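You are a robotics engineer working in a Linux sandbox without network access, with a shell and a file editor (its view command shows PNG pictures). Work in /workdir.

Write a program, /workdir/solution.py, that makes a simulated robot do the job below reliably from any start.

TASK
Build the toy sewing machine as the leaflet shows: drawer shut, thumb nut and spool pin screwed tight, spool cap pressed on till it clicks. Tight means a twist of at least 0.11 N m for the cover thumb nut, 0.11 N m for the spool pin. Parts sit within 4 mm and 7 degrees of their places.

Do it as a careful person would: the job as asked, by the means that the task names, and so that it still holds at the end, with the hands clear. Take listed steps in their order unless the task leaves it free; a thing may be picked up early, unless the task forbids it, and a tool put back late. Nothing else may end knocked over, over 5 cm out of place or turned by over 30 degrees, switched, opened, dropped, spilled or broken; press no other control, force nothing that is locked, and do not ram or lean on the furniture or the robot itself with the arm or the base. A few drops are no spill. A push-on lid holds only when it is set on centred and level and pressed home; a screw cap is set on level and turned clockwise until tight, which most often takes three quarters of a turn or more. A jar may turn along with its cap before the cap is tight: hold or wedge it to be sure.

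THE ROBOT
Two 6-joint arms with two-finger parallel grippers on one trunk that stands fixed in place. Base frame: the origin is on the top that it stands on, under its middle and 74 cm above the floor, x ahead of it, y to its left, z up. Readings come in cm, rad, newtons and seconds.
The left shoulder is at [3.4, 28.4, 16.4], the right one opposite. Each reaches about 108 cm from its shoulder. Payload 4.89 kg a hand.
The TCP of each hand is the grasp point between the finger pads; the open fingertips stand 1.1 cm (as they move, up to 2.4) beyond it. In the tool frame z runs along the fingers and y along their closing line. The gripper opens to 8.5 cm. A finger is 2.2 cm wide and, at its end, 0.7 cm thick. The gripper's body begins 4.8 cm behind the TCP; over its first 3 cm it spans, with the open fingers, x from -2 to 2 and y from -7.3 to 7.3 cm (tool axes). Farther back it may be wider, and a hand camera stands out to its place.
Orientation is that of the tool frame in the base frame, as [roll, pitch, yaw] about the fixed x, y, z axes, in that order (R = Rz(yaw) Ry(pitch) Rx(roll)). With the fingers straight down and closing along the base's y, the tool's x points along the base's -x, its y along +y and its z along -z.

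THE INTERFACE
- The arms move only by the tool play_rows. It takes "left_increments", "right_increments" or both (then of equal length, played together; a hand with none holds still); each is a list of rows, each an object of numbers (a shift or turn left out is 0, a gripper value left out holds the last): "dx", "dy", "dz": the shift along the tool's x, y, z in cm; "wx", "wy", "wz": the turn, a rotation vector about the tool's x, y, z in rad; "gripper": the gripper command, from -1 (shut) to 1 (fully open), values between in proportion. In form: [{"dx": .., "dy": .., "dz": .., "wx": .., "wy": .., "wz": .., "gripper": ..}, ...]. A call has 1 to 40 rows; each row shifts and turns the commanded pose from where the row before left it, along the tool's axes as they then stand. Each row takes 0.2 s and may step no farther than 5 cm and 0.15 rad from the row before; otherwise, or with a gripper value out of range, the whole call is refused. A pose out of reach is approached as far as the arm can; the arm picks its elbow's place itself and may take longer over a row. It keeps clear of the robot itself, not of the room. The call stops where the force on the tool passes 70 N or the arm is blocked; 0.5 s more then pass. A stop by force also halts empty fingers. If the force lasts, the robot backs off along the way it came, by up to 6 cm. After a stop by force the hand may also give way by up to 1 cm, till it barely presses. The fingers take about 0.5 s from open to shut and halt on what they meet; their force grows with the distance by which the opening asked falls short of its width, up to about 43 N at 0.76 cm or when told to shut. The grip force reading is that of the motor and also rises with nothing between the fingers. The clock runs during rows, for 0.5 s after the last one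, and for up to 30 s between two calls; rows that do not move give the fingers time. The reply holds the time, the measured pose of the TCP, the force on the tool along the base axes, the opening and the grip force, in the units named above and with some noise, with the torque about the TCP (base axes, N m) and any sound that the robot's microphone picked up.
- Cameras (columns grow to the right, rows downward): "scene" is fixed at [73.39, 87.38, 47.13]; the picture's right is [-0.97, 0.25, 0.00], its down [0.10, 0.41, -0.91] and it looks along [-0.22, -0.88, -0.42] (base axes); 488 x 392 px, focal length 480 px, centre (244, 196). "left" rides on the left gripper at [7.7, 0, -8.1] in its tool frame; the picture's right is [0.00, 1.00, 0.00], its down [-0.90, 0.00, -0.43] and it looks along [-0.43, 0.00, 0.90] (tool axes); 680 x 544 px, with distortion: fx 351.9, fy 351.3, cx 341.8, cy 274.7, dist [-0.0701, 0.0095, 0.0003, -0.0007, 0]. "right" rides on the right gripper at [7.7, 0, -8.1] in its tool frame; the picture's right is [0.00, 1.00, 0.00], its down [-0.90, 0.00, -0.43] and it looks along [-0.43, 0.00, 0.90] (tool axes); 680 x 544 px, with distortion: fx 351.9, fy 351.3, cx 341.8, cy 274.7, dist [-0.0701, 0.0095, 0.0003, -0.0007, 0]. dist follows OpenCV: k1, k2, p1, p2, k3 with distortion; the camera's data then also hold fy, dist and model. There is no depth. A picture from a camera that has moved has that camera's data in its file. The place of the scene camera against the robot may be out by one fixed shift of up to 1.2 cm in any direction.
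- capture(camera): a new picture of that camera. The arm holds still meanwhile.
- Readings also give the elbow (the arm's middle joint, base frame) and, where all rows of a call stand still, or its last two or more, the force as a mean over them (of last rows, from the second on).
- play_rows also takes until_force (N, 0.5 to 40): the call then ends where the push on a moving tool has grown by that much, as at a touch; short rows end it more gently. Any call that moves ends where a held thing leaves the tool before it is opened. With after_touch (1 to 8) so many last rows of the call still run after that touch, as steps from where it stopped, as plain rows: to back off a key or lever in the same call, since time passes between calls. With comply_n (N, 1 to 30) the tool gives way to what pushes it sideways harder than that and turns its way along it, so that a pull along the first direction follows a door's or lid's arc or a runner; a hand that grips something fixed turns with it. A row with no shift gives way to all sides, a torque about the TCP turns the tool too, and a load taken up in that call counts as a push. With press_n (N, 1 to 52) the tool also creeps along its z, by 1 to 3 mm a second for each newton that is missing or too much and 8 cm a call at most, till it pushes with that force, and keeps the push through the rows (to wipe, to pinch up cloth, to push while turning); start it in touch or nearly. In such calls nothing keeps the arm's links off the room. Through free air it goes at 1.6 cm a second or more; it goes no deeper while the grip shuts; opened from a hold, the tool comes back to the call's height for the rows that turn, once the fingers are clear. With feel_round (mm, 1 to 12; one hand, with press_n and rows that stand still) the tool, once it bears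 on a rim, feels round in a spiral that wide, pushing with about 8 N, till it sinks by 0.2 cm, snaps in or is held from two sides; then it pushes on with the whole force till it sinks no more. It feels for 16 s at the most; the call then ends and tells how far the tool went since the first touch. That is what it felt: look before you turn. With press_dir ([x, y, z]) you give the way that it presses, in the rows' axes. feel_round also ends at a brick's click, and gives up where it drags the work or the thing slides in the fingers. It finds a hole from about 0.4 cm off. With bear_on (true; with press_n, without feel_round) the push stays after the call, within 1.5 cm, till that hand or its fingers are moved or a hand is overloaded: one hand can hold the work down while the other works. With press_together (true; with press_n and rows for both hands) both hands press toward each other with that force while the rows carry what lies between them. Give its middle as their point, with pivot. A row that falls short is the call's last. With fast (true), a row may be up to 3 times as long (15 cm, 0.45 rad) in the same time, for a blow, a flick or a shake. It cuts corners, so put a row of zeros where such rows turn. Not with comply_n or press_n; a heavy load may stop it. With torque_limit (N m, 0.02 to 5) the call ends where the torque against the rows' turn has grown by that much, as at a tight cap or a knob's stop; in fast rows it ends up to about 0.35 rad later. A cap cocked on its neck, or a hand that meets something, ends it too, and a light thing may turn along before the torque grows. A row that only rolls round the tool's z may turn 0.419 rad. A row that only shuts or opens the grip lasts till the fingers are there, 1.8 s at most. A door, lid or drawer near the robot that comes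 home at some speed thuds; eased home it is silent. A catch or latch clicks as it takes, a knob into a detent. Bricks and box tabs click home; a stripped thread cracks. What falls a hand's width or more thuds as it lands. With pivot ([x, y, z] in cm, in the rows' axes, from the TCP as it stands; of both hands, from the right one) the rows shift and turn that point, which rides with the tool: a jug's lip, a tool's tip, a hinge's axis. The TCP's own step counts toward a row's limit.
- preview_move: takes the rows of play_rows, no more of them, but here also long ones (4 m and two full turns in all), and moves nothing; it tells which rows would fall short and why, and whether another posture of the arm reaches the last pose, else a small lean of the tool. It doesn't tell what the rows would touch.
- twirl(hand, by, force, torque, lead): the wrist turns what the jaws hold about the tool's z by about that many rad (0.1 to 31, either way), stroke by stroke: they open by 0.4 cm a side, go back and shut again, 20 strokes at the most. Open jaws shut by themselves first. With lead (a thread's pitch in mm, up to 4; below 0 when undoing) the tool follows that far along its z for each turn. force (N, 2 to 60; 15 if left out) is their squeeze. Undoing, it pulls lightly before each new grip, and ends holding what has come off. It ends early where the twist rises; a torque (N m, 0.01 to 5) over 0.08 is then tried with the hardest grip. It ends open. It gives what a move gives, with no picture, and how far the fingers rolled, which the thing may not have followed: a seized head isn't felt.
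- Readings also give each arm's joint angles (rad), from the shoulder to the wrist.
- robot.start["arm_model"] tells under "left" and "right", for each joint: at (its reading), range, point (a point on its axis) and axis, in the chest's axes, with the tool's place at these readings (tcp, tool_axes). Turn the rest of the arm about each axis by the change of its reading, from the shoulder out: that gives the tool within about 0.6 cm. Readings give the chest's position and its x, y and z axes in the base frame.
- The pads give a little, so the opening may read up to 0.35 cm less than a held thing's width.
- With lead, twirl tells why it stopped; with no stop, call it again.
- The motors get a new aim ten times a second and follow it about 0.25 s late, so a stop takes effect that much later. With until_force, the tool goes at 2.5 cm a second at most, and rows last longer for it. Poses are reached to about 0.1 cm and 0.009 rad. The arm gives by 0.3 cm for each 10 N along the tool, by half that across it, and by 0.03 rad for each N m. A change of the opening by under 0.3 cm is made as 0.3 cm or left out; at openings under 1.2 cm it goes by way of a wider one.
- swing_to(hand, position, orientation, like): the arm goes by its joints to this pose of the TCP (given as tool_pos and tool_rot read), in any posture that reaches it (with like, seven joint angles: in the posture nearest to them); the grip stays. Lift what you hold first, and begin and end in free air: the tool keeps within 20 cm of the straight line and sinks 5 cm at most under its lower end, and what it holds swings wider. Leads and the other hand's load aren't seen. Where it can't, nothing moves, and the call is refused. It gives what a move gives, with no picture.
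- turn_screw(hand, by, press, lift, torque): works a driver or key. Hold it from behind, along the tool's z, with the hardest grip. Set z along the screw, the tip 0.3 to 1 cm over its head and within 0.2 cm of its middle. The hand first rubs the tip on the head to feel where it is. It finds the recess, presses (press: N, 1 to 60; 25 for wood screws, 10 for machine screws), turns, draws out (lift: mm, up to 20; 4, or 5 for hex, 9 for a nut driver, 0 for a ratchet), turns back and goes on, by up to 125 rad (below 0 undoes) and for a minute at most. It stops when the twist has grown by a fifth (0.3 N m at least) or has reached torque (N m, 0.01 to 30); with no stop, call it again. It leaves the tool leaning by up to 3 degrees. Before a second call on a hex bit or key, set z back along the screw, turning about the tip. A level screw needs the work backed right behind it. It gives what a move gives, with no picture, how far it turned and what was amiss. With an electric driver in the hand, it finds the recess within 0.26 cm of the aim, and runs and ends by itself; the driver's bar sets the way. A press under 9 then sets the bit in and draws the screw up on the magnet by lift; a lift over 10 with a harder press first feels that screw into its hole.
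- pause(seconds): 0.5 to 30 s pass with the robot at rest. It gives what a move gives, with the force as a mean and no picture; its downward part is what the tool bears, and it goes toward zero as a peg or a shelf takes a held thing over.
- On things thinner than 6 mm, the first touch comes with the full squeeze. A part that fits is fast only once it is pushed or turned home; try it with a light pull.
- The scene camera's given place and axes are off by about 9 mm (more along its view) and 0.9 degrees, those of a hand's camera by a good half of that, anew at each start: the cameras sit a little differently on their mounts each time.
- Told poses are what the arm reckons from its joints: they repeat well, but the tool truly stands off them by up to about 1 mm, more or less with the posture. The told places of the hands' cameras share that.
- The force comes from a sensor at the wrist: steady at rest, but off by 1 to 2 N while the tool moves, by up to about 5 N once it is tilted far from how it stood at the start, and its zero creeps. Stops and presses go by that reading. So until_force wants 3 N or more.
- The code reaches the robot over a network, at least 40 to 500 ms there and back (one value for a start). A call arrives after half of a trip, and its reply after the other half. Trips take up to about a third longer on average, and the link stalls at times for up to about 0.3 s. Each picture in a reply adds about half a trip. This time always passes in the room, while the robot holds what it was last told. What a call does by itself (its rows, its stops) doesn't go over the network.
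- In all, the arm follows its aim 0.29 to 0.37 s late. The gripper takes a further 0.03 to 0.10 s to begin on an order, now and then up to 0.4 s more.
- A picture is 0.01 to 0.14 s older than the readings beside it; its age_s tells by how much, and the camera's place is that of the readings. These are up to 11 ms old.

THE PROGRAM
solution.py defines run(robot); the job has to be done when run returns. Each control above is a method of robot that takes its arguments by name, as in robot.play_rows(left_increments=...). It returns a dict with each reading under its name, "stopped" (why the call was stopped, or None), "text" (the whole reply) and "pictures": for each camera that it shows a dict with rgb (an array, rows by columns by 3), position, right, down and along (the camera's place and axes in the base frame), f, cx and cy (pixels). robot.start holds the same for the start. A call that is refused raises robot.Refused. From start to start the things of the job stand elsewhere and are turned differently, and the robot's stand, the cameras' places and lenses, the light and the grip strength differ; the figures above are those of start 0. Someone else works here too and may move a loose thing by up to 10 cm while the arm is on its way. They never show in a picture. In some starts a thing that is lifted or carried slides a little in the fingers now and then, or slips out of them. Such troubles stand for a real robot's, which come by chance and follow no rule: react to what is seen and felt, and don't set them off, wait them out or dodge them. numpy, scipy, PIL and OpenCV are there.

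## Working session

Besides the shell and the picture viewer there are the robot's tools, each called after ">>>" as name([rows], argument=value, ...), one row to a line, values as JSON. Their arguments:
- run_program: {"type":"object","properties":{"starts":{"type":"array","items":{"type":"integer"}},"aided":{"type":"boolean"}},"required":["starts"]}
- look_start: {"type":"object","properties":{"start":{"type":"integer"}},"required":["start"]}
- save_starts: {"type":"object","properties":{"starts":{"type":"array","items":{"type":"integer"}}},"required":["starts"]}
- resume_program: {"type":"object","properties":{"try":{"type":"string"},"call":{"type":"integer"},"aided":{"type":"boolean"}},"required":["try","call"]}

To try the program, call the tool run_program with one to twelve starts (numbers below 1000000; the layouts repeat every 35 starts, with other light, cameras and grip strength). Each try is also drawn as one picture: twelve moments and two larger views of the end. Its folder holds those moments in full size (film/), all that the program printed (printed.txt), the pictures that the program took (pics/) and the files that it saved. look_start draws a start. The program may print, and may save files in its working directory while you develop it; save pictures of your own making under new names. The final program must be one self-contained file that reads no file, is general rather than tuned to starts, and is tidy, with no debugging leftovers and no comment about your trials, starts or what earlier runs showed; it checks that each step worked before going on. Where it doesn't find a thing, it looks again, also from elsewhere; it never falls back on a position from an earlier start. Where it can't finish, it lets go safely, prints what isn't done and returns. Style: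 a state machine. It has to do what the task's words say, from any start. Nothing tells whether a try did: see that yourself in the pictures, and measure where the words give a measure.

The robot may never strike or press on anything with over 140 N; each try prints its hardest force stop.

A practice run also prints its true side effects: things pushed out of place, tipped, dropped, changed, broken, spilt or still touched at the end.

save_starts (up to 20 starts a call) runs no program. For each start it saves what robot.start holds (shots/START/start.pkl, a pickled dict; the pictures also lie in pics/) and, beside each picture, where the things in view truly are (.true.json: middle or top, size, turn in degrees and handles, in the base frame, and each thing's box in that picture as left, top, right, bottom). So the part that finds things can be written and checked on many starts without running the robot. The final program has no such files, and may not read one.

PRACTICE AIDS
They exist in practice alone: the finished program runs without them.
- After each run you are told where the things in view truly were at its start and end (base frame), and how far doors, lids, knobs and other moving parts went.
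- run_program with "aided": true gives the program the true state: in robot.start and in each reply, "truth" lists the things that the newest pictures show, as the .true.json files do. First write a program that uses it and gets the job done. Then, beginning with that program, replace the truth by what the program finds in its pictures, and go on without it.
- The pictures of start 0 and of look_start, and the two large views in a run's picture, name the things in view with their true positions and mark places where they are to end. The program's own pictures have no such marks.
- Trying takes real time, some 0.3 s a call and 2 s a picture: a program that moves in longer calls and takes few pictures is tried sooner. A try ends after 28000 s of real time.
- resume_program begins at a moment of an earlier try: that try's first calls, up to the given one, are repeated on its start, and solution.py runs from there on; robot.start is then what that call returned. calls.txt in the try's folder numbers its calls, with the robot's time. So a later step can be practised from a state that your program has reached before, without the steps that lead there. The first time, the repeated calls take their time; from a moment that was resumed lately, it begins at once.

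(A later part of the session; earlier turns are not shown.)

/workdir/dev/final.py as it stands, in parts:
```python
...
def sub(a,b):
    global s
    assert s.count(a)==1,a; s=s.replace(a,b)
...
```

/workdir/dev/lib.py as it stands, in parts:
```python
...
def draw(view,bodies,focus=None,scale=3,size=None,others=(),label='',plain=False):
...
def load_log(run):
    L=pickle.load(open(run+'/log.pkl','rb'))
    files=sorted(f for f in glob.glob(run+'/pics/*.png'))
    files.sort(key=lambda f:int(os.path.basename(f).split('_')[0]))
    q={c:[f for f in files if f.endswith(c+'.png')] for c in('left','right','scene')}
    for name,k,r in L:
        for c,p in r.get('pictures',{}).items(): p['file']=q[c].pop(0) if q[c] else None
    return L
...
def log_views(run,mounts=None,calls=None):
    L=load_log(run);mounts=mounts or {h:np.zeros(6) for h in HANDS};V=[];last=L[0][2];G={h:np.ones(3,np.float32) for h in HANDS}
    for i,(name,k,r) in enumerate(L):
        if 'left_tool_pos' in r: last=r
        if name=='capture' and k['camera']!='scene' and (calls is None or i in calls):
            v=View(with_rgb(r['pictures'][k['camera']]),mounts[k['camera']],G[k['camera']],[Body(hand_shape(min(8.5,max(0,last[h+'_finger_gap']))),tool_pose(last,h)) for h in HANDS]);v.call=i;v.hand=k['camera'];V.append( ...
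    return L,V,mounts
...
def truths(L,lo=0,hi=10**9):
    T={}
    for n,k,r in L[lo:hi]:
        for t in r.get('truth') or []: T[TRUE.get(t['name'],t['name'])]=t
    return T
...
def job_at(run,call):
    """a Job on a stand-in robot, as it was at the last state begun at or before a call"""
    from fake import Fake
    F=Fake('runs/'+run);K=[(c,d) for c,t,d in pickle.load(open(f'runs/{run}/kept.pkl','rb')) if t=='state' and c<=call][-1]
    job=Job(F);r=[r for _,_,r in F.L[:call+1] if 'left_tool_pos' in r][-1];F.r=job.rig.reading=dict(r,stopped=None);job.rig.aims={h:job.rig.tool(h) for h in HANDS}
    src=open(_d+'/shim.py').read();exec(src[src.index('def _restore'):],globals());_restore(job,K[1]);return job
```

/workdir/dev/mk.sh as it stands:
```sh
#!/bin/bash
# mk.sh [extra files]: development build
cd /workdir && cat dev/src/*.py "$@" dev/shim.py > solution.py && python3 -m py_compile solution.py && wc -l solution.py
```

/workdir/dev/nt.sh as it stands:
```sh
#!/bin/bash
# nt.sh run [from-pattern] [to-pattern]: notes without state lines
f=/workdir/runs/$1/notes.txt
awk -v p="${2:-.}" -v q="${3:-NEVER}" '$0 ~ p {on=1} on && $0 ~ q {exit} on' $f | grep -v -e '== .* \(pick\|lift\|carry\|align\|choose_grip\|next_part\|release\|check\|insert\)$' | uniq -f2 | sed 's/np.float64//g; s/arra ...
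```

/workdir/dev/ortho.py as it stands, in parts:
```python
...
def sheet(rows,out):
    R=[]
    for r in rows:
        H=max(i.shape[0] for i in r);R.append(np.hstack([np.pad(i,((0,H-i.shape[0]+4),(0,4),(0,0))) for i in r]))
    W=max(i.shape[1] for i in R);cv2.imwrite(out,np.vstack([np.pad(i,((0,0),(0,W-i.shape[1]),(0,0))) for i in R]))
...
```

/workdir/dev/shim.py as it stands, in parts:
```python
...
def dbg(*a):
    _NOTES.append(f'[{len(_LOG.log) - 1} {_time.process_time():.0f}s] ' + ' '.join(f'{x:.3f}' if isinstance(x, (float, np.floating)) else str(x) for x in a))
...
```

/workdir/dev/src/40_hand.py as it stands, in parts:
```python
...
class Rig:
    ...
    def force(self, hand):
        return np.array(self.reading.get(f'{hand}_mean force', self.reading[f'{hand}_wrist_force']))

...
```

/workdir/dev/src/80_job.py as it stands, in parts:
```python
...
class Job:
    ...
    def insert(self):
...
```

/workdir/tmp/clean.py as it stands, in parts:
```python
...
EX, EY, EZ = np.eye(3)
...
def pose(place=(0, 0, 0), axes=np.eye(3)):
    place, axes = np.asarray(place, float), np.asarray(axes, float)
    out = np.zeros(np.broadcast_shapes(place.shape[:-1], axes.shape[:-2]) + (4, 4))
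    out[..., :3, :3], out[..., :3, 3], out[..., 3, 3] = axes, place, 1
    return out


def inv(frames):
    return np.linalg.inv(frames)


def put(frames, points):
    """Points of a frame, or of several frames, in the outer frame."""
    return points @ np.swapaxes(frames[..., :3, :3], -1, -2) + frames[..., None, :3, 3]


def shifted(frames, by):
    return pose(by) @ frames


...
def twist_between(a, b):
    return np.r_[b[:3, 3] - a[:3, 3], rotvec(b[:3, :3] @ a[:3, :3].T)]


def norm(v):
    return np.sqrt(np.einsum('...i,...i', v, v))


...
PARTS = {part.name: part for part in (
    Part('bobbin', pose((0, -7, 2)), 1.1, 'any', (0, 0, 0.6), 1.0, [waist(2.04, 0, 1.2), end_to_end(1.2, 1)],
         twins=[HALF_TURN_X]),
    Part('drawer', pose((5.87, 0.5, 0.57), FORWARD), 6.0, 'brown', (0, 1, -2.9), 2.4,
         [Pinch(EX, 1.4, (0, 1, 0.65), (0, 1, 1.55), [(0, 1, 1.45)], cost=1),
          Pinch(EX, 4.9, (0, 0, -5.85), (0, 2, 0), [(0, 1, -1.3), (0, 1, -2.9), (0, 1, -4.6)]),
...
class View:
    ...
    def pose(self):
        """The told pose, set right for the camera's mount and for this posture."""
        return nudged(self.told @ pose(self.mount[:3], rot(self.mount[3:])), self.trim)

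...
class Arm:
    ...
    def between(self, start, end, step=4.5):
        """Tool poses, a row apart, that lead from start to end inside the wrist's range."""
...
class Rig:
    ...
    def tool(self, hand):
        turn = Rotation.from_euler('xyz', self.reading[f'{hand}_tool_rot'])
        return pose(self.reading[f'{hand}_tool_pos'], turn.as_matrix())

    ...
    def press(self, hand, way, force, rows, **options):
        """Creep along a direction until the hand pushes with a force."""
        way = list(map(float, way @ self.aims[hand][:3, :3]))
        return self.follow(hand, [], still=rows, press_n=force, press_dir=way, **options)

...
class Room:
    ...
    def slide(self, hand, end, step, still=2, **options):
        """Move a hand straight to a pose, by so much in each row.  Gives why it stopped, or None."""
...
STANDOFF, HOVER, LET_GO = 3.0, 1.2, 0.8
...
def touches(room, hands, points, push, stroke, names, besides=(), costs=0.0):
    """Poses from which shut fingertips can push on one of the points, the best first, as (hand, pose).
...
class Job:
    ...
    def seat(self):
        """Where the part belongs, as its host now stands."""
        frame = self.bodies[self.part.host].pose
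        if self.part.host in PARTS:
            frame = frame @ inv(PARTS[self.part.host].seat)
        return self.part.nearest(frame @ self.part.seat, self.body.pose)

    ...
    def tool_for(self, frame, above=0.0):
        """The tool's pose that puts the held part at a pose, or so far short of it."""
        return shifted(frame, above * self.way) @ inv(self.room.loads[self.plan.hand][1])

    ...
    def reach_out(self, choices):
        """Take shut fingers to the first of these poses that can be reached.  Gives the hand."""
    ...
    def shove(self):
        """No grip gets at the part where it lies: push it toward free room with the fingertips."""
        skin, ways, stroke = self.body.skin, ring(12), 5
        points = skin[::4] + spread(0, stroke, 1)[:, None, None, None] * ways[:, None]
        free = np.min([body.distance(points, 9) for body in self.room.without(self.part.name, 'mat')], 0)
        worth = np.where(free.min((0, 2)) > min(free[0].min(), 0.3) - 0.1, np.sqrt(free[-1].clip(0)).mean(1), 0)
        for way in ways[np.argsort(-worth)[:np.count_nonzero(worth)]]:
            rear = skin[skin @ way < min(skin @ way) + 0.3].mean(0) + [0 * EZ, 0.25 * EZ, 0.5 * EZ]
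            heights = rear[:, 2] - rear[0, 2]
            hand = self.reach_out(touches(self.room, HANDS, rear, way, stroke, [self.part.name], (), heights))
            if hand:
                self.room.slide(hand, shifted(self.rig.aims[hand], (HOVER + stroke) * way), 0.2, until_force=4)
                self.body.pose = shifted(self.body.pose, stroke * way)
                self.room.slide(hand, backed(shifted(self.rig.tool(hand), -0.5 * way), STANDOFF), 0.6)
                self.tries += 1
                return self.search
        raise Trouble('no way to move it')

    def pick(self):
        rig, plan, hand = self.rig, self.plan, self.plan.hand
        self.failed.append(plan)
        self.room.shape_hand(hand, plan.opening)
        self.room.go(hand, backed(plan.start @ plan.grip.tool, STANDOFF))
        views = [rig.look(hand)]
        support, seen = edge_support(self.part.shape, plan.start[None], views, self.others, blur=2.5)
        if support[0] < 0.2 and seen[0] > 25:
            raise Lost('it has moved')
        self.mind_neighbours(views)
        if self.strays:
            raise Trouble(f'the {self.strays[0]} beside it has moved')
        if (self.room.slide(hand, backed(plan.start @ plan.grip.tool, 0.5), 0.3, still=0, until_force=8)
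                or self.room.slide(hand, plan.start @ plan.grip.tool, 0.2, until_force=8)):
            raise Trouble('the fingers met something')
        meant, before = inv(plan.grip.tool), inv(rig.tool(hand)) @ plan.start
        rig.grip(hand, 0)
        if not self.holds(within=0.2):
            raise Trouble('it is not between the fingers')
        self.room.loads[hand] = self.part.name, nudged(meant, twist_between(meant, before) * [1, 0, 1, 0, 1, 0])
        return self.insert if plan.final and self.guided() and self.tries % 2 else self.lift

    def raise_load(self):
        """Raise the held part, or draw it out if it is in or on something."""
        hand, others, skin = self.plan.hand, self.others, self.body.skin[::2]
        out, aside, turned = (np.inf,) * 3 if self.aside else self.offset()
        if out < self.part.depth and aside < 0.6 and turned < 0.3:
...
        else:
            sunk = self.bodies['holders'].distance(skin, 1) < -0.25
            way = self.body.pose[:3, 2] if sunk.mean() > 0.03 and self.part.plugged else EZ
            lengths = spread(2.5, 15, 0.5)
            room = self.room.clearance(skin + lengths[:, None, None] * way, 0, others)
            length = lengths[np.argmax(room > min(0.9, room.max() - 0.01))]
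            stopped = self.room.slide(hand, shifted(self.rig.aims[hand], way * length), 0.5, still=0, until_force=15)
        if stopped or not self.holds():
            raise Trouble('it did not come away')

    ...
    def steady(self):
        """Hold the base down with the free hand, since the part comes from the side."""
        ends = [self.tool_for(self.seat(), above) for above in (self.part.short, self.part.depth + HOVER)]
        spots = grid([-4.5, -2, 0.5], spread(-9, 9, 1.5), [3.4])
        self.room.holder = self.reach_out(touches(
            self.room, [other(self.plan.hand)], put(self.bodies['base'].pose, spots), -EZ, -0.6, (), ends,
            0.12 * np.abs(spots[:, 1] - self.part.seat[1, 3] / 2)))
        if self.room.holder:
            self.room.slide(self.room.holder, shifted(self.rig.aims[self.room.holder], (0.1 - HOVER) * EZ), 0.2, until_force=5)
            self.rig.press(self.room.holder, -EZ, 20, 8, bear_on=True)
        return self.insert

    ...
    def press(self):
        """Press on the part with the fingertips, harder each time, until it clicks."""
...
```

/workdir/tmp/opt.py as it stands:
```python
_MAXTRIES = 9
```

```bash
cd /workdir && python3 - <<'EOF'
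from dev.ed import *
sub(80,"""        self.room.holder = self.reach_out(touches(""","""        hand = self.room.holder = self.reach_out(touches(""")
between(80,"""        if self.room.holder:
            self.room.slide(self.room.holder, shifted(self.rig.aims""","        return self.insert\n\n    def hook","""        if hand:
            self.room.slide(hand, shifted(self.rig.aims[hand], (0.1 - HOVER) * EZ), 0.2, until_force=5)
            self.rig.press(hand, -EZ, 20, 8, bear_on=True)
            dbg('steadied', put(inv(self.bodies['base'].pose), self.rig.tool(hand)[None, :3, 3]), self.rig.force(hand))
""")
sub(80,"""            stopped = (self.room.slide(hand, self.tool_for(self.seat(), out + 0.3), 0.1, until_force=8)
                       or self.room.slide(hand, self.tool_for(self.seat(), self.part.depth + HOVER), 0.3, until_force=8))""",
"""            stopped = any(self.room.slide(hand, self.tool_for(self.seat(), above), step, until_force=8)
                          for above, step in ((out + 0.3, 0.1), (self.part.depth + HOVER, 0.3)))""")
EOF
python3 dev/final.py tmp/clean.py; dev/mk.sh tmp/opt.py
```

```text
unused in adjust {'value'}
2557 lines
2649 solution.py
```

>>> run_program(starts=[16,18,21,22,7,11], aided=true)

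```text
start 16: the program ran to its end; ended at 2061 s after 687 calls; force stops 0; side effects: none; picture: runs/028_start16/film.png
truly, at the start (base frame, cm): toy drawer middle [63.4, 0.8, 2.1], turned -131.0 degrees; toy bobbin middle [33.8, 28.8, 1.2], turned 46.0 degrees; toy needle plate middle [59.5, -10.0, 2.2], turned 90.0 degrees; toy thimble middle [41.7, 45.9, 2.1], turned 95.0 degrees; toy pincushion middle [63.4, 35.9, 2.5], turned -135.0 degrees; toy pillar middle [28.8, 34.4, 2.5], turned -33.0 degrees; tension knob middle [57.4, 41.5, 4.0], turned 90.0 degrees; toy arm middle [38.5, -15.6, 4.6], turned 90.0 degrees; handwheel shaft middle [61.8, -29.2, 1.7], turned 32.0 degrees; top cover middle [48.2, -16.5, 1.7], turned -94.0 degrees; needle bar middle [39.0, 37.4, 6.0], turned 90.0 degrees; presser bar middle [39.0, 42.6, 6.7], turned 90.0 degrees; toy spool middle [61.8, 51.0, 1.5], turned 170.0 degrees; cover thumb nut middle [34.6, 5.4, 1.7], turned 51.0 degrees; spool pin middle [62.0, 26.4, 2.2], turned -156.0 degrees; spool cap middle [59.0, 17.2, 1.7], turned -158.0 degrees
truly, at the end (base frame, cm): toy drawer middle [49.0, 10.9, 2.6], turned 91.0 degrees; toy needle plate middle [45.4, 3.3, 4.9], turned 92.0 degrees; toy thimble middle [49.5, 10.9, 5.5], turned 80.0 degrees; toy pincushion middle [41.1, 10.7, 5.9], turned -137.0 degrees; toy pillar middle [45.0, 17.3, 8.3], turned 92.0 degrees; tension knob middle [47.1, 17.3, 8.2], turned 90.0 degrees; toy arm middle [45.1, 10.2, 12.9], turned 91.0 degrees; handwheel shaft middle [45.9, 14.4, 13.2], turned 91.0 degrees; top cover middle [45.1, 12.8, 14.7], turned 92.0 degrees; needle bar middle [45.9, 2.1, 11.8], turned -15.0 degrees; presser bar middle [44.6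, 4.4, 11.1], turned 33.0 degrees; toy spool middle [44.0, 16.2, 19.8], turned -20.0 degrees; cover thumb nut middle [44.1, 9.7, 16.1], turned 100.0 degrees; spool pin middle [44.0, 16.3, 19.1], turned 14.0 degrees; spool cap middle [44.0, 16.2, 22.8], turned -149.0 degrees
The sewing machine is built.
calls 688 cpu 165

start 18: the program ran to its end; ended at 2037 s after 696 calls; force stops 0; side effects: none; picture: runs/028_start18/film.png
truly, at the start (base frame, cm): toy drawer middle [58.8, -31.4, 2.0], turned 86.0 degrees; toy bobbin middle [46.4, 42.8, 1.6], turned 24.0 degrees; toy needle plate middle [59.5, -15.0, 2.2], turned 90.0 degrees; toy thimble middle [32.7, 5.2, 0.9], turned -84.0 degrees; toy pincushion middle [36.5, 20.6, 2.5], turned -148.0 degrees; toy pillar middle [62.6, 8.8, 4.9], turned 142.0 degrees; tension knob middle [57.4, 36.5, 4.0], turned 90.0 degrees; toy arm middle [38.5, -20.6, 4.6], turned 90.0 degrees; handwheel shaft middle [52.0, -19.9, 4.1], turned 90.0 degrees; top cover middle [45.5, -23.0, 1.7], turned 90.0 degrees; needle bar middle [39.0, 32.4, 6.0], turned 90.0 degrees; presser bar middle [39.0, 37.6, 6.7], turned 90.0 degrees; toy spool middle [65.8, 42.8, 1.5], turned 99.0 degrees; cover thumb nut middle [35.4, 32.5, 1.7], turned 172.0 degrees; spool pin middle [59.7, 24.7, 2.2], turned -102.0 degrees; spool cap middle [54.8, 12.1, 1.7], turned -110.0 degrees
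truly, at the end (base frame, cm): toy drawer middle [48.6, 6.2, 2.6], turned 95.0 degrees; toy needle plate middle [45.6, -1.6, 4.9], turned -84.0 degrees; toy thimble middle [49.1, 6.3, 5.5], turned -166.0 degrees; toy pincushion middle [40.8, 5.4, 5.9], turned -163.0 degrees; toy pillar middle [44.2, 12.3, 8.3], turned 96.0 degrees; tension knob middle [46.3, 12.5, 8.2], turned 93.0 degrees; toy arm middle [44.9, 5.2, 12.9], turned 95.0 degrees; handwheel shaft middle [45.3, 9.6, 13.2], turned 95.0 degrees; top cover middle [44.6, 7.9, 14.7], turned 95.0 degrees; needle bar middle [46.3, -2.7, 11.8], turned -25.0 degrees; presser bar middle [44.7, -0.6, 11.1], turned 23.0 degrees; toy spool middle [43.4, 11.2, 19.8], turned 54.0 degrees; cover thumb nut middle [43.9, 4.7, 16.1], turned 96.0 degrees; spool pin middle [43.3, 11.2, 19.1], turned -110.0 degrees; spool cap middle [43.3, 11.2, 22.8], turned -66.0 degrees
The sewing machine is built.
calls 697 cpu 158

start 21: the program ran to its end; ended at 2297 s after 743 calls; force stops 0; side effects: none; picture: runs/028_start21/film.png
truly, at the start (base frame, cm): toy drawer middle [60.2, -23.5, 2.0], turned -154.0 degrees; toy bobbin middle [38.4, 29.5, 1.6], turned 154.0 degrees; toy needle plate middle [59.5, -10.0, 2.2], turned 90.0 degrees; toy thimble middle [61.5, 37.9, 2.1], turned -97.0 degrees; toy pincushion middle [66.1, 32.9, 1.6], turned -92.0 degrees; toy pillar middle [63.0, 14.9, 4.9], turned 118.0 degrees; tension knob middle [57.4, 41.5, 4.0], turned 90.0 degrees; toy arm middle [38.5, -15.6, 4.6], turned 90.0 degrees; handwheel shaft middle [52.0, -14.9, 4.1], turned 90.0 degrees; top cover middle [45.5, -18.0, 1.7], turned 90.0 degrees; needle bar middle [39.0, 37.4, 6.0],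 turned 90.0 degrees; presser bar middle [39.0, 42.6, 6.7], turned 90.0 degrees; toy spool middle [57.3, 51.2, 1.5], turned -8.0 degrees; cover thumb nut middle [42.8, 45.1, 1.7], turned -53.0 degrees; spool pin middle [39.3, 33.2, 2.2], turned -119.0 degrees; spool cap middle [60.4, 0.6, 1.7], turned -108.0 degrees
truly, at the end (base frame, cm): toy drawer middle [48.4, 11.0, 2.6], turned 93.0 degrees; toy needle plate middle [45.1, 3.3, 4.9], turned -87.0 degrees; toy thimble middle [48.9, 11.1, 5.5], turned -78.0 degrees; toy pincushion middle [40.6, 10.6, 5.9], turned 82.0 degrees; toy pillar middle [44.4, 17.4, 8.3], turned 93.0 degrees; tension knob middle [46.5, 17.4, 8.2], turned 91.0 degrees; toy arm middle [44.7, 10.2, 12.9], turned 92.0 degrees; handwheel shaft middle [45.3, 14.5, 13.2], turned 92.0 degrees; top cover middle [44.6, 12.9, 14.7], turned 92.0 degrees; needle bar middle [45.6, 2.2, 11.8], turned -22.0 degrees; presser bar middle [44.1, 4.5, 11.1], turned 17.0 degrees; toy spool middle [43.4, 16.3, 19.8], turned 110.0 degrees; cover thumb nut middle [43.7, 9.8, 16.1], turned -44.0 degrees; spool pin middle [43.4, 16.3, 19.1], turned 171.0 degrees; spool cap middle [43.4, 16.3, 22.8], turned -37.0 degrees; toy machine leaflet middle [22.3, 8.8, 13.3], turned 87.0 degrees
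The sewing machine is built.
calls 744 cpu 161

start 22: the program ran to its end; ended at 2243 s after 684 calls; force stops 0; side effects: none; picture: runs/028_start22/film.png
truly, at the start (base frame, cm): toy drawer middle [63.7, -12.2, 2.0], turned -106.0 degrees; toy bobbin middle [36.9, 32.2, 1.6], turned 169.0 degrees; toy needle plate middle [59.5, -25.0, 2.2], turned 90.0 degrees; toy thimble middle [41.2, 31.1, 2.1], turned -7.0 degrees; toy pincushion middle [60.8, 12.6, 2.5], turned 64.0 degrees; toy pillar middle [48.5, 11.3, 4.9], turned 130.0 degrees; tension knob middle [57.4, 26.5, 4.0], turned 90.0 degrees; toy arm middle [43.7, -30.0, 3.9], turned 85.0 degrees; handwheel shaft middle [61.5, -37.1, 2.2], turned -10.0 degrees; top cover middle [30.5, -37.5, 0.7], turned -96.0 degrees; needle bar middle [39.0, 22.4, 6.0], turned 90.0 degrees; presser bar middle [39.0, 27.6, 6.7], turned 90.0 degrees; toy spool middle [53.6, 21.0, 3.2], turned -6.0 degrees; cover thumb nut middle [64.5, 26.0, 1.2], turned -108.0 degrees; spool pin middle [60.5, 6.8, 2.3], turned -26.0 degrees; spool cap middle [54.6, -8.3, 1.7], turned -73.0 degrees
truly, at the end (base frame, cm): toy drawer middle [48.6, -3.9, 2.6], turned 96.0 degrees; toy needle plate middle [45.6, -11.8, 4.9], turned 95.0 degrees; toy thimble middle [49.1, -3.9, 5.5], turned -87.0 degrees; toy pincushion middle [40.8, -4.7, 5.9], turned 82.0 degrees; toy pillar middle [44.2, 2.2, 8.3], turned 95.0 degrees; tension knob middle [46.3, 2.4, 8.2], turned 97.0 degrees; toy arm middle [44.8, -4.9, 12.9], turned 95.0 degrees; handwheel shaft middle [45.3, -0.6, 13.2], turned 95.0 degrees; top cover middle [44.6, -2.3, 14.7], turned 94.0 degrees; needle bar middle [46.2, -12.9, 11.8], turned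 76.0 degrees; presser bar middle [44.5, -10.8, 11.1], turned 38.0 degrees; toy spool middle [43.3, 1.1, 19.8], turned -74.0 degrees; cover thumb nut middle [43.8, -5.4, 16.1], turned 153.0 degrees; spool pin middle [43.3, 1.1, 19.1], turned -53.0 degrees; spool cap middle [43.3, 1.1, 22.8], turned -65.0 degrees
cap: it has moved
The sewing machine is built.
calls 685 cpu 166

start 7: the program ran to its end; ended at 2439 s after 937 calls; force stops 0; side effects: toy pin on the floor; picture: runs/028_start7/film.png
truly, at the start (base frame, cm): toy drawer middle [59.4, -28.8, 2.0], turned -155.0 degrees; toy bobbin middle [57.1, 18.0, 1.6], turned 170.0 degrees; toy needle plate middle [59.5, -15.0, 2.2], turned 90.0 degrees; toy thimble middle [58.0, 32.6, 2.1], turned 69.0 degrees; toy pincushion middle [59.7, 42.9, 2.5], turned 82.0 degrees; toy pillar middle [49.2, 30.8, 4.9], turned 127.0 degrees; tension knob middle [57.4, 36.5, 4.0], turned 90.0 degrees; toy arm middle [38.3, -23.3, 4.6], turned 69.0 degrees; handwheel shaft middle [65.0, -2.2, 2.2], turned -149.0 degrees; top cover middle [48.2, -22.5, 1.7], turned -91.0 degrees; needle bar middle [39.0, 32.4, 6.0], turned 90.0 degrees; presser bar middle [39.0, 37.6, 6.7], turned 90.0 degrees; toy spool middle [36.1, 9.9, 3.2], turned -173.0 degrees; cover thumb nut middle [63.0, 6.8, 1.7], turned 135.0 degrees; spool pin middle [63.9, 32.9, 2.2], turned -126.0 degrees; spool cap middle [55.0, 6.4, 1.7], turned 153.0 degrees
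truly, at the end (base frame, cm): toy drawer middle [49.2, 5.7, 2.6], turned 90.0 degrees; toy needle plate middle [45.4, -1.9, 4.9], turned 89.0 degrees; toy thimble middle [49.7, 5.6, 5.5], turned -16.0 degrees; toy pincushion middle [41.3, 5.7, 5.9], turned -11.0 degrees; toy pillar middle [45.5, 12.2, 8.3], turned 90.0 degrees; tension knob middle [47.5, 12.2, 8.2], turned 89.0 degrees; toy arm middle [45.4, 5.0, 12.8], turned 90.0 degrees; handwheel shaft middle [46.1, 9.3, 13.2], turned 90.0 degrees; top cover middle [45.4, 7.7, 14.6], turned 90.0 degrees; needle bar middle [39.0, 32.4, 6.0], turned 90.0 degrees; presser bar middle [39.0, 37.6, 6.7], turned 90.0 degrees; toy spool middle [36.1, 9.9, 3.2], turned -173.0 degrees; cover thumb nut middle [44.4, 4.6, 15.9], turned 58.0 degrees; spool pin middle [81.9, 93.8, -72.7], turned -62.0 degrees; spool cap middle [59.0, 20.9, 1.7], turned 172.0 degrees; toy machine bed middle [45.4, 5.2, 8.8], turned 90.0 degrees
nut: the left hand fell short: stopped in row 5 (left hand): the held thing left the tool; the commanded pose is now the measured one
pin: it is not where it was
pin: it is not where it was
pin: it is not where it was
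pin: it is not where it was
pin: it is not where it was
pin: it is not where it was
pin: it is not where it was
pin: it is not where it was
pin: it is not where it was
dev stop
calls 938 cpu 304

start 11: the program ran to its end; ended at 1929 s after 649 calls; force stops 0; side effects: none; picture: runs/028_start11/film.png
truly, at the start (base frame, cm): toy drawer middle [63.0, -43.8, 2.0], turned -11.0 degrees; toy bobbin middle [63.3, 9.6, 1.6], turned -116.0 degrees; toy needle plate middle [59.5, -30.0, 2.2], turned 90.0 degrees; toy thimble middle [44.3, 14.0, 2.1], turned 49.0 degrees; toy pincushion middle [64.9, 27.1, 2.0], turned 77.0 degrees; toy pillar middle [43.4, -25.1, 4.9], turned -13.0 degrees; tension knob middle [57.4, 21.5, 4.0], turned 90.0 degrees; toy arm middle [28.3, -36.6, 3.4], turned 175.0 degrees; handwheel shaft middle [52.0, -34.9, 4.1], turned 90.0 degrees; top cover middle [45.5, -38.0, 1.7], turned 90.0 degrees; needle bar middle [39.0, 17.4, 6.0], turned 90.0 degrees; presser bar middle [39.0, 22.6, 6.7], turned 90.0 degrees; toy spool middle [67.1, 1.0, 1.5], turned 90.0 degrees; cover thumb nut middle [57.5, 5.2, 1.7], turned 109.0 degrees; spool pin middle [40.9, 28.8, 2.2], turned -163.0 degrees; spool cap middle [60.5, -11.0, 1.7], turned -49.0 degrees
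truly, at the end (base frame, cm): toy drawer middle [46.2, -9.6, 2.6], turned 104.0 degrees; toy needle plate middle [44.4, -17.7, 4.9], turned -76.0 degrees; toy thimble middle [46.6, -9.4, 5.5], turned 40.0 degrees; toy pincushion middle [38.5, -11.4, 5.9], turned 27.0 degrees; toy pillar middle [40.9, -4.2, 8.3], turned 104.0 degrees; tension knob middle [43.0, -3.7, 8.2], turned 103.0 degrees; toy arm middle [56.4, -8.5, 3.2], turned 82.0 degrees; handwheel shaft middle [56.7, -4.4, 3.9], turned 82.0 degrees; top cover middle [55.0, -5.7, 3.2], turned 82.0 degrees; needle bar middle [39.0, 17.4, 6.0], turned 90.0 degrees; presser bar middle [39.0, 22.6, 6.7], turned 90.0 degrees; toy spool middle [67.1, 1.0, 1.5], turned 90.0 degrees; spool pin middle [40.8, 28.6, 2.3], turned -156.0 degrees; spool cap middle [58.2, -19.3, 1.9], turned -8.0 degrees; toy machine bed middle [42.7, -11.0, 8.8], turned 104.0 degrees; toy machine project board middle [49.0, -10.0, 2.6], turned 90.0 degrees
nut: it is not in its seat
nut: the base is not to be seen
nut: the base is not to be seen
nut: the base is not to be seen
nut: it is not where it was
nut: it is not where it was
nut: it is not where it was
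nut: it is not where it was
nut: it is not where it was
dev stop
calls 650 cpu 314
```

```bash
cd /workdir; dev/nt.sh 028_start11 'nut locate' | head -60 | cut -c1-250
```

```text
[417] == nut locate
[424] located .61 .07 .03 [57.52 5.20 2.42] tilt 179.20
[424] neighbour spool 2 .44
[424] plan right True 1.82 1.15 2.44 4.44 [-.04 -.99 -.01 .00 .01 -1. ] [-.68 -.72 -.02 -.00 .02 -1. ]
[428] before pick [.60] [77.] 4.49
[428] neighbour spool 1 .44
[431] gripped 2.48 [-.41 -.09 .83] 29.60
[439] machine .61 [-.02 -.04 -.00]
[439] held [.51 .50 .50] 3
[439] aligned: in tool [-.02 -. .00 .00 .00 . ]
[440] advance 1.90 [1.95 .03 .00] [-.19 .31 .41]
[441] advance 1.50 [1.51 .02 .00] [-.85 .28 -.09]
[442] advance .62 [.60 .05 .00] [-1.63 -1.52 1.79]
[442] == nut screw
[446] >> twirl {'hand': 'right', 'by': 25, 'force': 25, 'torque': .16, 'lead': 1.5} fingers rolled: 18.85 / strokes: 7 F [-.2, -.1, .6] gap 3.81
[446] twirled [-.04 .10 -.35] [-.38 -.25 .61]
[447] >> twirl {'hand': 'right', 'by': 25, 'force': 25, 'torque': .16, 'lead': 1.5} fingers rolled: 15.70 / strokes: 6 F [-1.3, -.2, .9] gap 3.76
[447] twirled [-.11 .09 -.68] [-.91 -.13 .84]
[448] >> twirl {'hand': 'right', 'by': 25, 'force': 25, 'torque': .16, 'lead': 1.5} fingers rolled: 3.50 / strokes: 4 / stopped: the twist at the wrist rose to the torque asked for F [-.4, .3, .1] gap 3.72
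[448] twirled [-.19 .15 -.74] [-.43 .02 .13]
[449] >> twirl {'hand': 'right', 'by': 25, 'force': 25, 'torque': .16, 'lead': 1.5} fingers rolled: .0 / strokes: 2 / stopped: the twist at the wrist rose to the torque asked for F [-.5, -.3, .7] gap 3.60
[449] twirled [-.22 .10 -.75] [-.19 -.41 .53]
[455] machine .50 [.02 .01 .00]
[455] check [.06 .51 .53] .02 .43 .01
[455] TROUBLE it is not in its seat
[455] == nut recover
[457] == nut locate
[463] located .45 .02 .01 [ 44.00 -10.54 16.67] tilt 176.94
[463] neighbour cap 2 .57
[463] plan right True 1.87 1.15 2.44 4.44 [-.59 .80 .04 -.00 .05 -.99] [-.99 .08 .00 -.00 .02 -1. ]
[466] before pick [.63] [76.] 4.40
[469] gripped 2.36 [-1.95 -1.69 2.08] 29.40
[483] machine .15 [-2.22 -2.80 .28]
[483] TROUBLE the base is not to be seen
[483] == nut recover
[483] == nut withdraw
[484] plan right True .11 0 2.40 4.40 [-.99 .09 .00 -.00 .02 -1. ] [-.99 .08 .01 -.00 .02 -1. ]
[497] machine .15 [-2.23 -2.82 .28]
[497] TROUBLE the base is not to be seen
[497] == nut recover
[497] == nut withdraw
[498] plan right True .11 0 2.40 4.40 [-.99 .09 .00 -.00 .02 -1. ] [-.99 .08 .01 -.00 .02 -1. ]
[511] machine .09 [-2.33 -2.54 .28]
[511] TROUBLE the base is not to be seen
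[511] == nut recover
[511] == nut withdraw
[512] == nut put_back
[518] == nut locate
[524] located .03 .18 .22 [ 43.95 -10.44 15.43] tilt 12.31
[524] TROUBLE it is not where it was
[524] == nut recover
[526] == nut search
[534] find_near nut [([53.01, -9.47, 2.66])]
[534] == nut locate
[540] located .05 .67 .20 [52.67 -9.16 3.55] tilt 141.68
[540] TROUBLE it is not where it was
[540] == nut recover
[540] == nut search
[548] find_near nut []
[548] == nut resurvey
```

View /workdir/runs/028_start11/film.png

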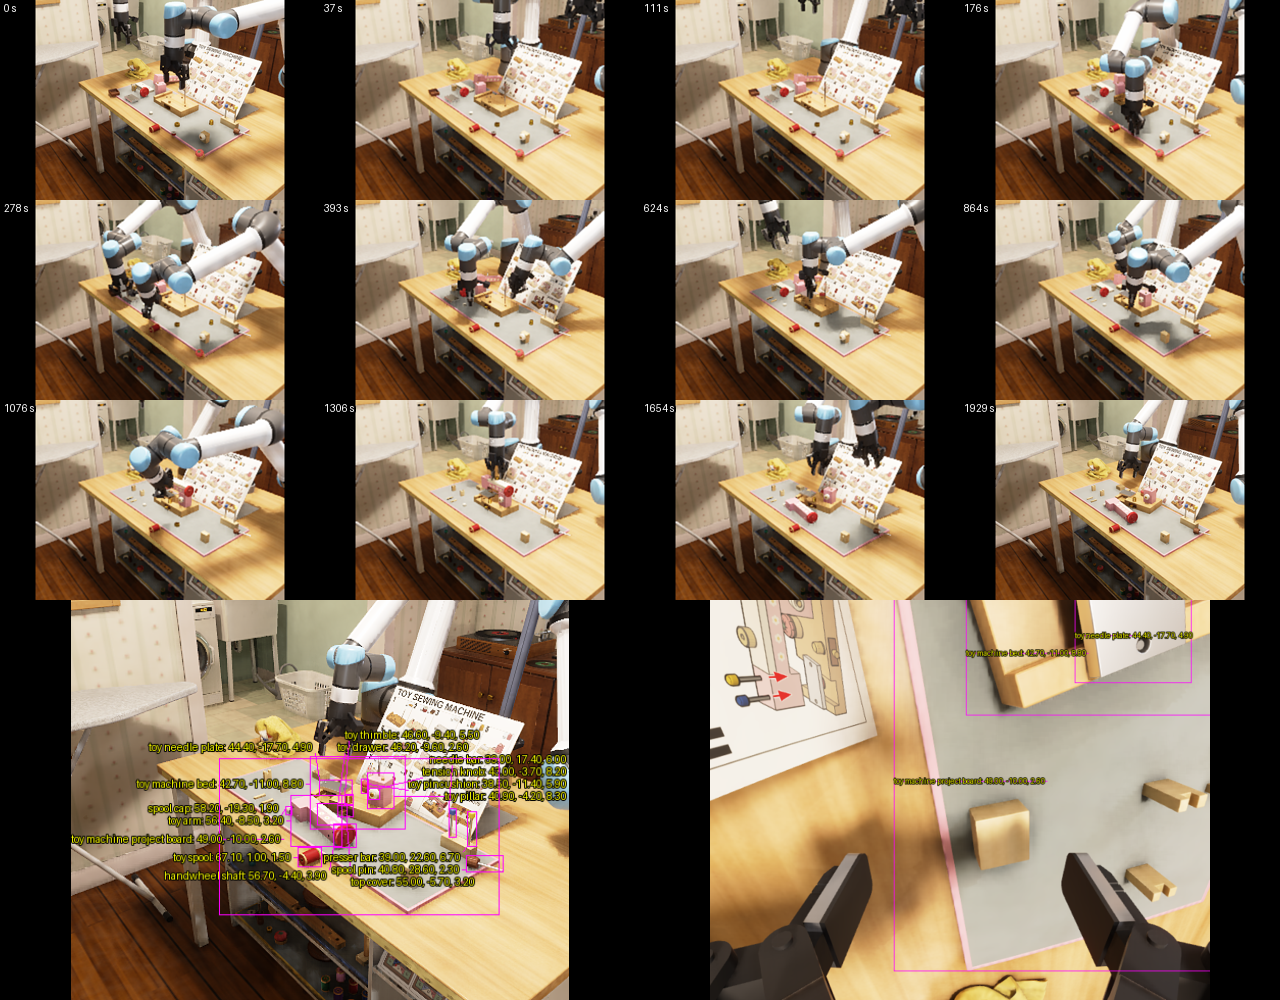

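```bash
cd /workdir && sed -n 1,200p dev/lib.py | grep -n "^def" -A7 | sed -n 1,90p | cut -c1-200; cat tmp/t38.py
```

```text
6:def tool_pose(r,h): return pose(r[h+'_tool_pos'],Rotation.from_euler('xyz',r[h+'_tool_rot']).as_matrix())
7:def load_views(run,mounts=None):
8-    L=pickle.load(open(run+'/log.pkl','rb'))
9-    mounts=mounts or {h:np.zeros(6) for h in('left','right')}
10-    V=[]
11-    for l in L:
12-        r=l['prev']
13-        V.append(View(l['pic'],mounts.get(l['cam'],np.zeros(6)),np.ones(3,np.float32),[Body(hand_shape(r[h+'_finger_gap']),tool_pose(r,h)) for h in('left','right')]))
14-    return L,V,mounts
15:def draw(view,bodies,focus=None,scale=3,size=None,others=(),label='',plain=False):
16-    im=np.ascontiguousarray(view.rgb[:,:,::-1])
17-    x0=y0=0
18-    if focus is not None:
19-        px=view.project(focus.skin)[0];c=(px.min(0)+px.max(0))/2;r=min(np.ptp(px,axis=0).max()/2*1.15+8,340)
20-        x0,y0=int(c[0]-r),int(c[1]-r);n=int(2*r)
21-        im=cv2.warpAffine(im,np.float32([[1,0,-x0],[0,1,-y0]]),(n,n))
22-        if size: scale=size/n
--
30:def sheet(ims,cols,out='tmp/a.png'):
31-    H=max(i.shape[0] for i in ims);W=max(i.shape[1] for i in ims)
32-    M=np.zeros(((len(ims)+cols-1)//cols*H,cols*W,3),np.uint8)
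33-    for k,i in enumerate(ims): M[k//cols*H:k//cols*H+i.shape[0],k%cols*W:k%cols*W+i.shape[1]]=i
34-    cv2.imwrite(out,M)
35:def centred(shape,c,R=np.eye(3)): return pose(c,R)@pose(-shape.centre)
36:def yawR(d): return rot(EZ*np.radians(d))
37:def load_log(run):
38-    L=pickle.load(open(run+'/log.pkl','rb'))
39-    files=sorted(f for f in glob.glob(run+'/pics/*.png'))
40-    files.sort(key=lambda f:int(os.path.basename(f).split('_')[0]))
41-    q={c:[f for f in files if f.endswith(c+'.png')] for c in('left','right','scene')}
42-    for name,k,r in L:
43-        for c,p in r.get('pictures',{}).items(): p['file']=q[c].pop(0) if q[c] else None
44-    return L
45:def with_rgb(p): return dict(p,rgb=np.ascontiguousarray(cv2.imread(p['file'])[:,:,::-1]) if p.get('file') else np.zeros((544,680,3),np.uint8))
46:def log_views(run,mounts=None,calls=None):
47-    L=load_log(run);mounts=mounts or {h:np.zeros(6) for h in HANDS};V=[];last=L[0][2];G={h:np.ones(3,np.float32) for h in HANDS}
48-    for i,(name,k,r) in enumerate(L):
49-        if 'left_tool_pos' in r: last=r
50-        if name=='capture' and k['camera']!='scene' and (calls is None or i in calls):
51-            v=View(with_rgb(r['pictures'][k['camera']]),mounts[k['camera']],G[k['camera']],[Body(hand_shape(min(8.5,max(0,last[h+'_finger_gap']))),tool_pose(last,h)) for h in HANDS]);v.call=i;v.han
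52-    return L,V,mounts
53:def dbg(*a): print(*[f'{x:.3f}' if isinstance(x,(float,np.floating)) else x for x in a])
54:def dbg_keep(*a): pass
55:def ortho(view,frame,xr,yr,res):
56-    xs=np.arange(xr[0],xr[1],res);ys=np.arange(yr[0],yr[1],res)
57-    P=put(frame,grid(xs,ys,[0.]))
58-    px,ok=view.project(P);im=sample(view.rgb,px);im[~ok]=0
59-    return np.ascontiguousarray(im.reshape(len(xs),len(ys),3)[:,:,::-1])
60:def gridded(im,xr,yr,res,step=1,lab=1):
61-    im=im.copy()
62-    for x in np.arange(np.ceil(xr[0]/step)*step,xr[1],step):
63-        for y in np.arange(np.ceil(yr[0]/step)*step,yr[1],step):
64-            cv2.circle(im,(int(round((y-yr[0])/res)),int(round((x-xr[0])/res))),1,(255,120,0),-1)
65-            if x<xr[0]+step and abs(y/lab-round(y/lab))<1e-6: cv2.putText(im,f'{y:g}',(int((y-yr[0])/res)-6,im.shape[0]-3),0,0.35,(255,0,0),1)
66-        if abs(x/lab-round(x/lab))<1e-6: cv2.putText(im,f'{x:g}',(0,int((x-xr[0])/res)+4),0,0.35,(255,0,0),1)
67-    return im
--
69:def truths(L,lo=0,hi=10**9):
70-    T={}
71-    for n,k,r in L[lo:hi]:
72-        for t in r.get('truth') or []: T[TRUE.get(t['name'],t['name'])]=t
73-    return T
74-SURVEYS=sorted(glob.glob('/workdir/runs/00[89]_*')+glob.glob('/workdir/runs/010_*'),key=lambda r:int(r.split('start')[1]))
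75:def pmap(f,items):
76-    import multiprocessing as mp
77-    with mp.get_context('fork').Pool(2) as p:
78-        for r in p.imap(f,items): yield r
79-cv2.setNumThreads(1)
80:def job_at(run,call):
81-    """a Job on a stand-in robot, as it was at the last state begun at or before a call"""
82-    from fake import Fake
83-    F=Fake('runs/'+run);K=[(c,d) for c,t,d in pickle.load(open(f'runs/{run}/kept.pkl','rb')) if t=='state' and c<=call][-1]
84-    job=Job(F);r=[r for _,_,r in F.L[:call+1] if 'left_tool_pos' in r][-1];F.r=job.rig.reading=dict(r,stopped=None);job.rig.aims={h:job.rig.tool(h) for h in HANDS}
85-    src=open(_d+'/shim.py').read();exec(src[src.index('def _restore'):],globals());_restore(job,K[1]);return job
import sys;sys.path.insert(0,'dev')
from lib import *
run=sys.argv[1];L=load_log('runs/'+run);h=sys.argv[2]
for i in eval(sys.argv[3]):
    n,k,r=L[i]
    if n!='capture': print(i,n,{a:(len(b) if 'incr' in a else b) for a,b in k.items() if a!='press_dir'},r['time'],r.get(h+'_tool_pos'),r.get(h+'_wrist_force'),r[h+'_moment'],r[h+'_finger_gap'],r[h+'_grasp_force'],(r.get('stopped') or '')[:60])
```

```bash
cd /workdir && cat > tmp/t51.py <<'EOF'
import sys;sys.path.insert(0,'dev')
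from t_plan import *
run='028_start11'
j0=job_at(run,452);j1=job_at(run,455)
L,V,m=log_views('runs/'+run,j0.rig.mounts,range(451,456))
ims=[]
for j in (j0,j1):
  for v in V: ims.append(draw(v,[j.bodies[n] for n in('arm','cover','nut')],focus=j.bodies['cover'],size=560))
sheet(ims,2)
for j in (j0,j1):
    print({n:twist_between(j.bodies['base'].pose@PARTS[n].seat,j.bodies[n].pose).round(3) for n in ('pillar','arm','cover')})
T=truths(L,451,456);print({n:(T[n]['centre'],T[n].get('yaw'),T[n].get('tilt')) for n in('arm','cover','nut','base') if n in T});print(T['arm'])
EOF
python3 tmp/t51.py; dev/nt.sh 028_start11 'cover locate' 'nut locate' | cut -c1-200
```

```text
{'pillar': array([-0.015, -0.054,  0.016, -0.006,  0.002,  0.002]), 'arm': array([-0.001,  0.02 , -0.113,  0.031,  0.005, -0.002]), 'cover': array([-0.014, -0.041,  0.023,  0.026, -0.002, -0.007])}
{'pillar': array([-0.015, -0.054,  0.016, -0.006,  0.002,  0.002]), 'arm': array([ 0.119, -0.005, -0.125,  0.027,  0.005, -0.016]), 'cover': array([-0.013, -0.041,  0.023,  0.026, -0.002, -0.007])}
{'arm': ([45.0, -10.1, 12.8], 88.0, 2), 'cover': ([45.1, -7.5, 14.6], 87.0, 2), 'nut': ([44.0, -10.6, 15.9], 54.0, 2)}
{'name': 'toy arm', 'centre': [45.0, -10.1, 12.8], 'size': [19.2, 4.2, 7.1], 'yaw': 88.0, 'tilt': 2, 'foot_top_z': [8.9, 16.7]}
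[383] == cover locate
[389] located .63 .09 .00 [ 45.58 -37.98 1.00] tilt .19
[389] plan right True 1.27 .63 4.20 6.20 [-. -1. .00 -.00 -.00 -1. ] [-.00 -1. -.02 -.01 .02 -.99]
[392] before pick [.89] [112.] 6.15
[395] gripped 4.20 [-1.17 .57 .77] 29.20
[403] machine .62 [-.00 -.03 . ]
[403] held [.61 .60 .61 ] 3
[403] aligned: in tool [ .01 .02 .03 -.00 . .00]
[403] == cover hook
[404] hook .70 .13 6.62 [3.56 .19 .10] [-.48 1.2 -.19]
[405] hook .30 .13 6.62 [3.12 .20 .10] [-.83 .35 .45]
[406] hook -.45 .13 6.62 [2.43 .20 .10] [-.52 .2 .44]
[407] hook -.42 .13 6.62 [2.43 .10 .10] [-.49 -.41 .42]
[408] hook -.50 .07 6.62 [2.19 .06 .03] [-1.41 -1.84 1.61]
[409] hook -.65 0 6.62 [1.77 .01 .03] [-1.32 -2.82 1.63]
[410] advance 1.10 [1.12 .02 .00] [-.56 -.35 .71]
[411] advance 0 [.04 .06 .00] [-.75 .67 1.13]
[417] machine .57 [.01 .02 . ]
[417] check [.55 .57 .55] .07 .02 .00
```

View /workdir/tmp/a.png

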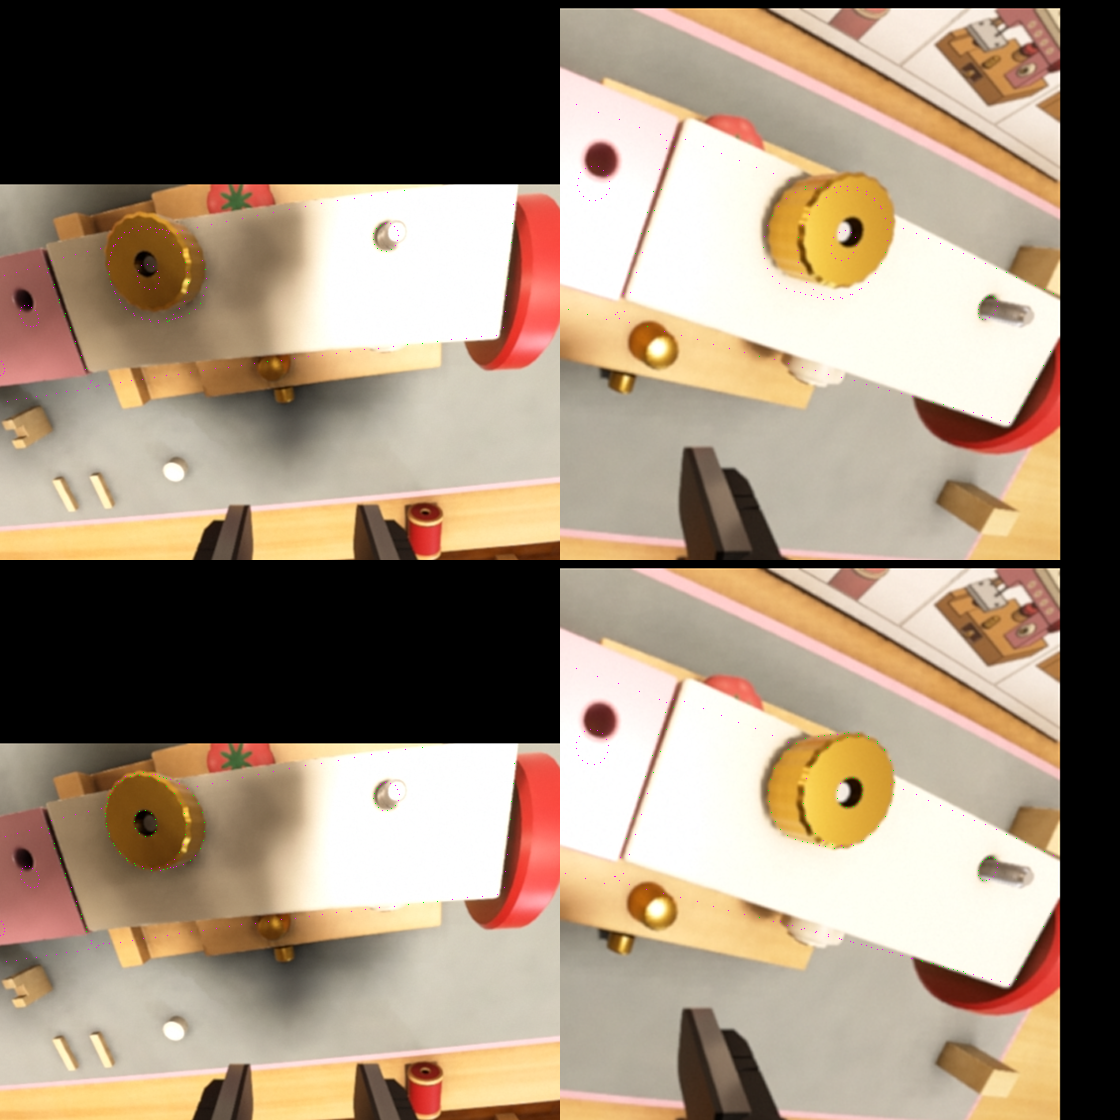

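```bash
cd /workdir && cat > tmp/t52.py <<'EOF'
import sys;sys.path.insert(0,'dev')
from lib import *
run,name=sys.argv[1:3];L=load_log('runs/'+run);last=None
for i in range(len(L)):
    t=truths(L,i,i+1).get(name)
    if t:
        if last is None or norm(np.array(t['centre'])-last[1])>0.25: print(last and last[0],'->',i,t['centre'],t['yaw'],t['tilt'])
        last=i,np.array(t['centre'])
print('last seen',last)
EOF
python3 tmp/t52.py 028_start7 pin; grep -n "pin\b" runs/028_start7/notes.txt | head -40 | cut -c1-200; grep "locate" runs/028_start7/notes.txt | grep == | head -30 | tr '\n' ' '
```

```text
None -> 0 [63.9, 32.9, 2.2] -126.0 90
303 -> 304 [89.6, 81.0, -72.2] 140.0 90
304 -> 305 [81.9, 93.8, -72.7] -62.0 89
last seen (937, array([ 81.9,  93.8, -72.7]))
118:[201 68s] neighbour pin 2 0.316
125:[204 70s] neighbour pin 1 0.493
149:[233 74s] neighbour pin 2 0.394
180:[268 81s] neighbour pin 1 0.555
204:[297 86s] neighbour pin 1 0.396
351:[489 117s] == pin square_arm
358:[508 121s] == pin locate
361:[514 122s] == pin recover
362:[514 122s] == pin search
363:[522 126s] find_near pin []
364:[522 126s] == pin resurvey
366:[560 141s] find_all: not seen {'pin'} moved {}
367:[560 141s] == pin next_part
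368:[560 141s] == pin square_arm
371:[564 142s] == pin locate
374:[570 142s] == pin recover
375:[570 142s] == pin search
376:[578 147s] find_near pin []
377:[578 147s] == pin resurvey
379:[614 160s] find_all: not seen {'pin'} moved {}
380:[614 160s] == pin next_part
381:[614 160s] == pin square_arm
384:[618 161s] == pin locate
387:[624 162s] == pin recover
388:[624 162s] == pin search
389:[632 166s] find_near pin []
390:[632 166s] == pin resurvey
392:[668 185s] find_all: not seen {'pin'} moved {}
393:[668 185s] == pin next_part
394:[668 185s] == pin square_arm
397:[672 187s] == pin locate
400:[678 188s] == pin recover
401:[678 188s] == pin resurvey
403:[714 206s] find_all: not seen {'pin'} moved {}
404:[714 206s] == pin next_part
405:[714 206s] == pin square_arm
408:[718 207s] == pin locate
411:[724 208s] == pin recover
412:[724 208s] == pin search
413:[732 213s] find_near pin []
[61 41s] == bobbin locate [92 47s] == cap locate [119 52s] == drawer locate [163 62s] == plate locate [195 67s] == pincushion locate [227 72s] == thimble locate [259 78s] == pillar locate [291 85s] == knob locate [327 93s] == arm locate [360 98s] == shaft locate [392 104s] == cover locate [428 109s] == nut locate [453 113s] == nut locate [508 121s] == pin locate [564 142s] == pin locate [618 161s] == pin locate [672 187s] == pin locate [718 207s] == pin locate [772 231s] == pin locate [826 258s] == pin locate [881 283s] == pin locate [929 302s] == pin locate 
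```

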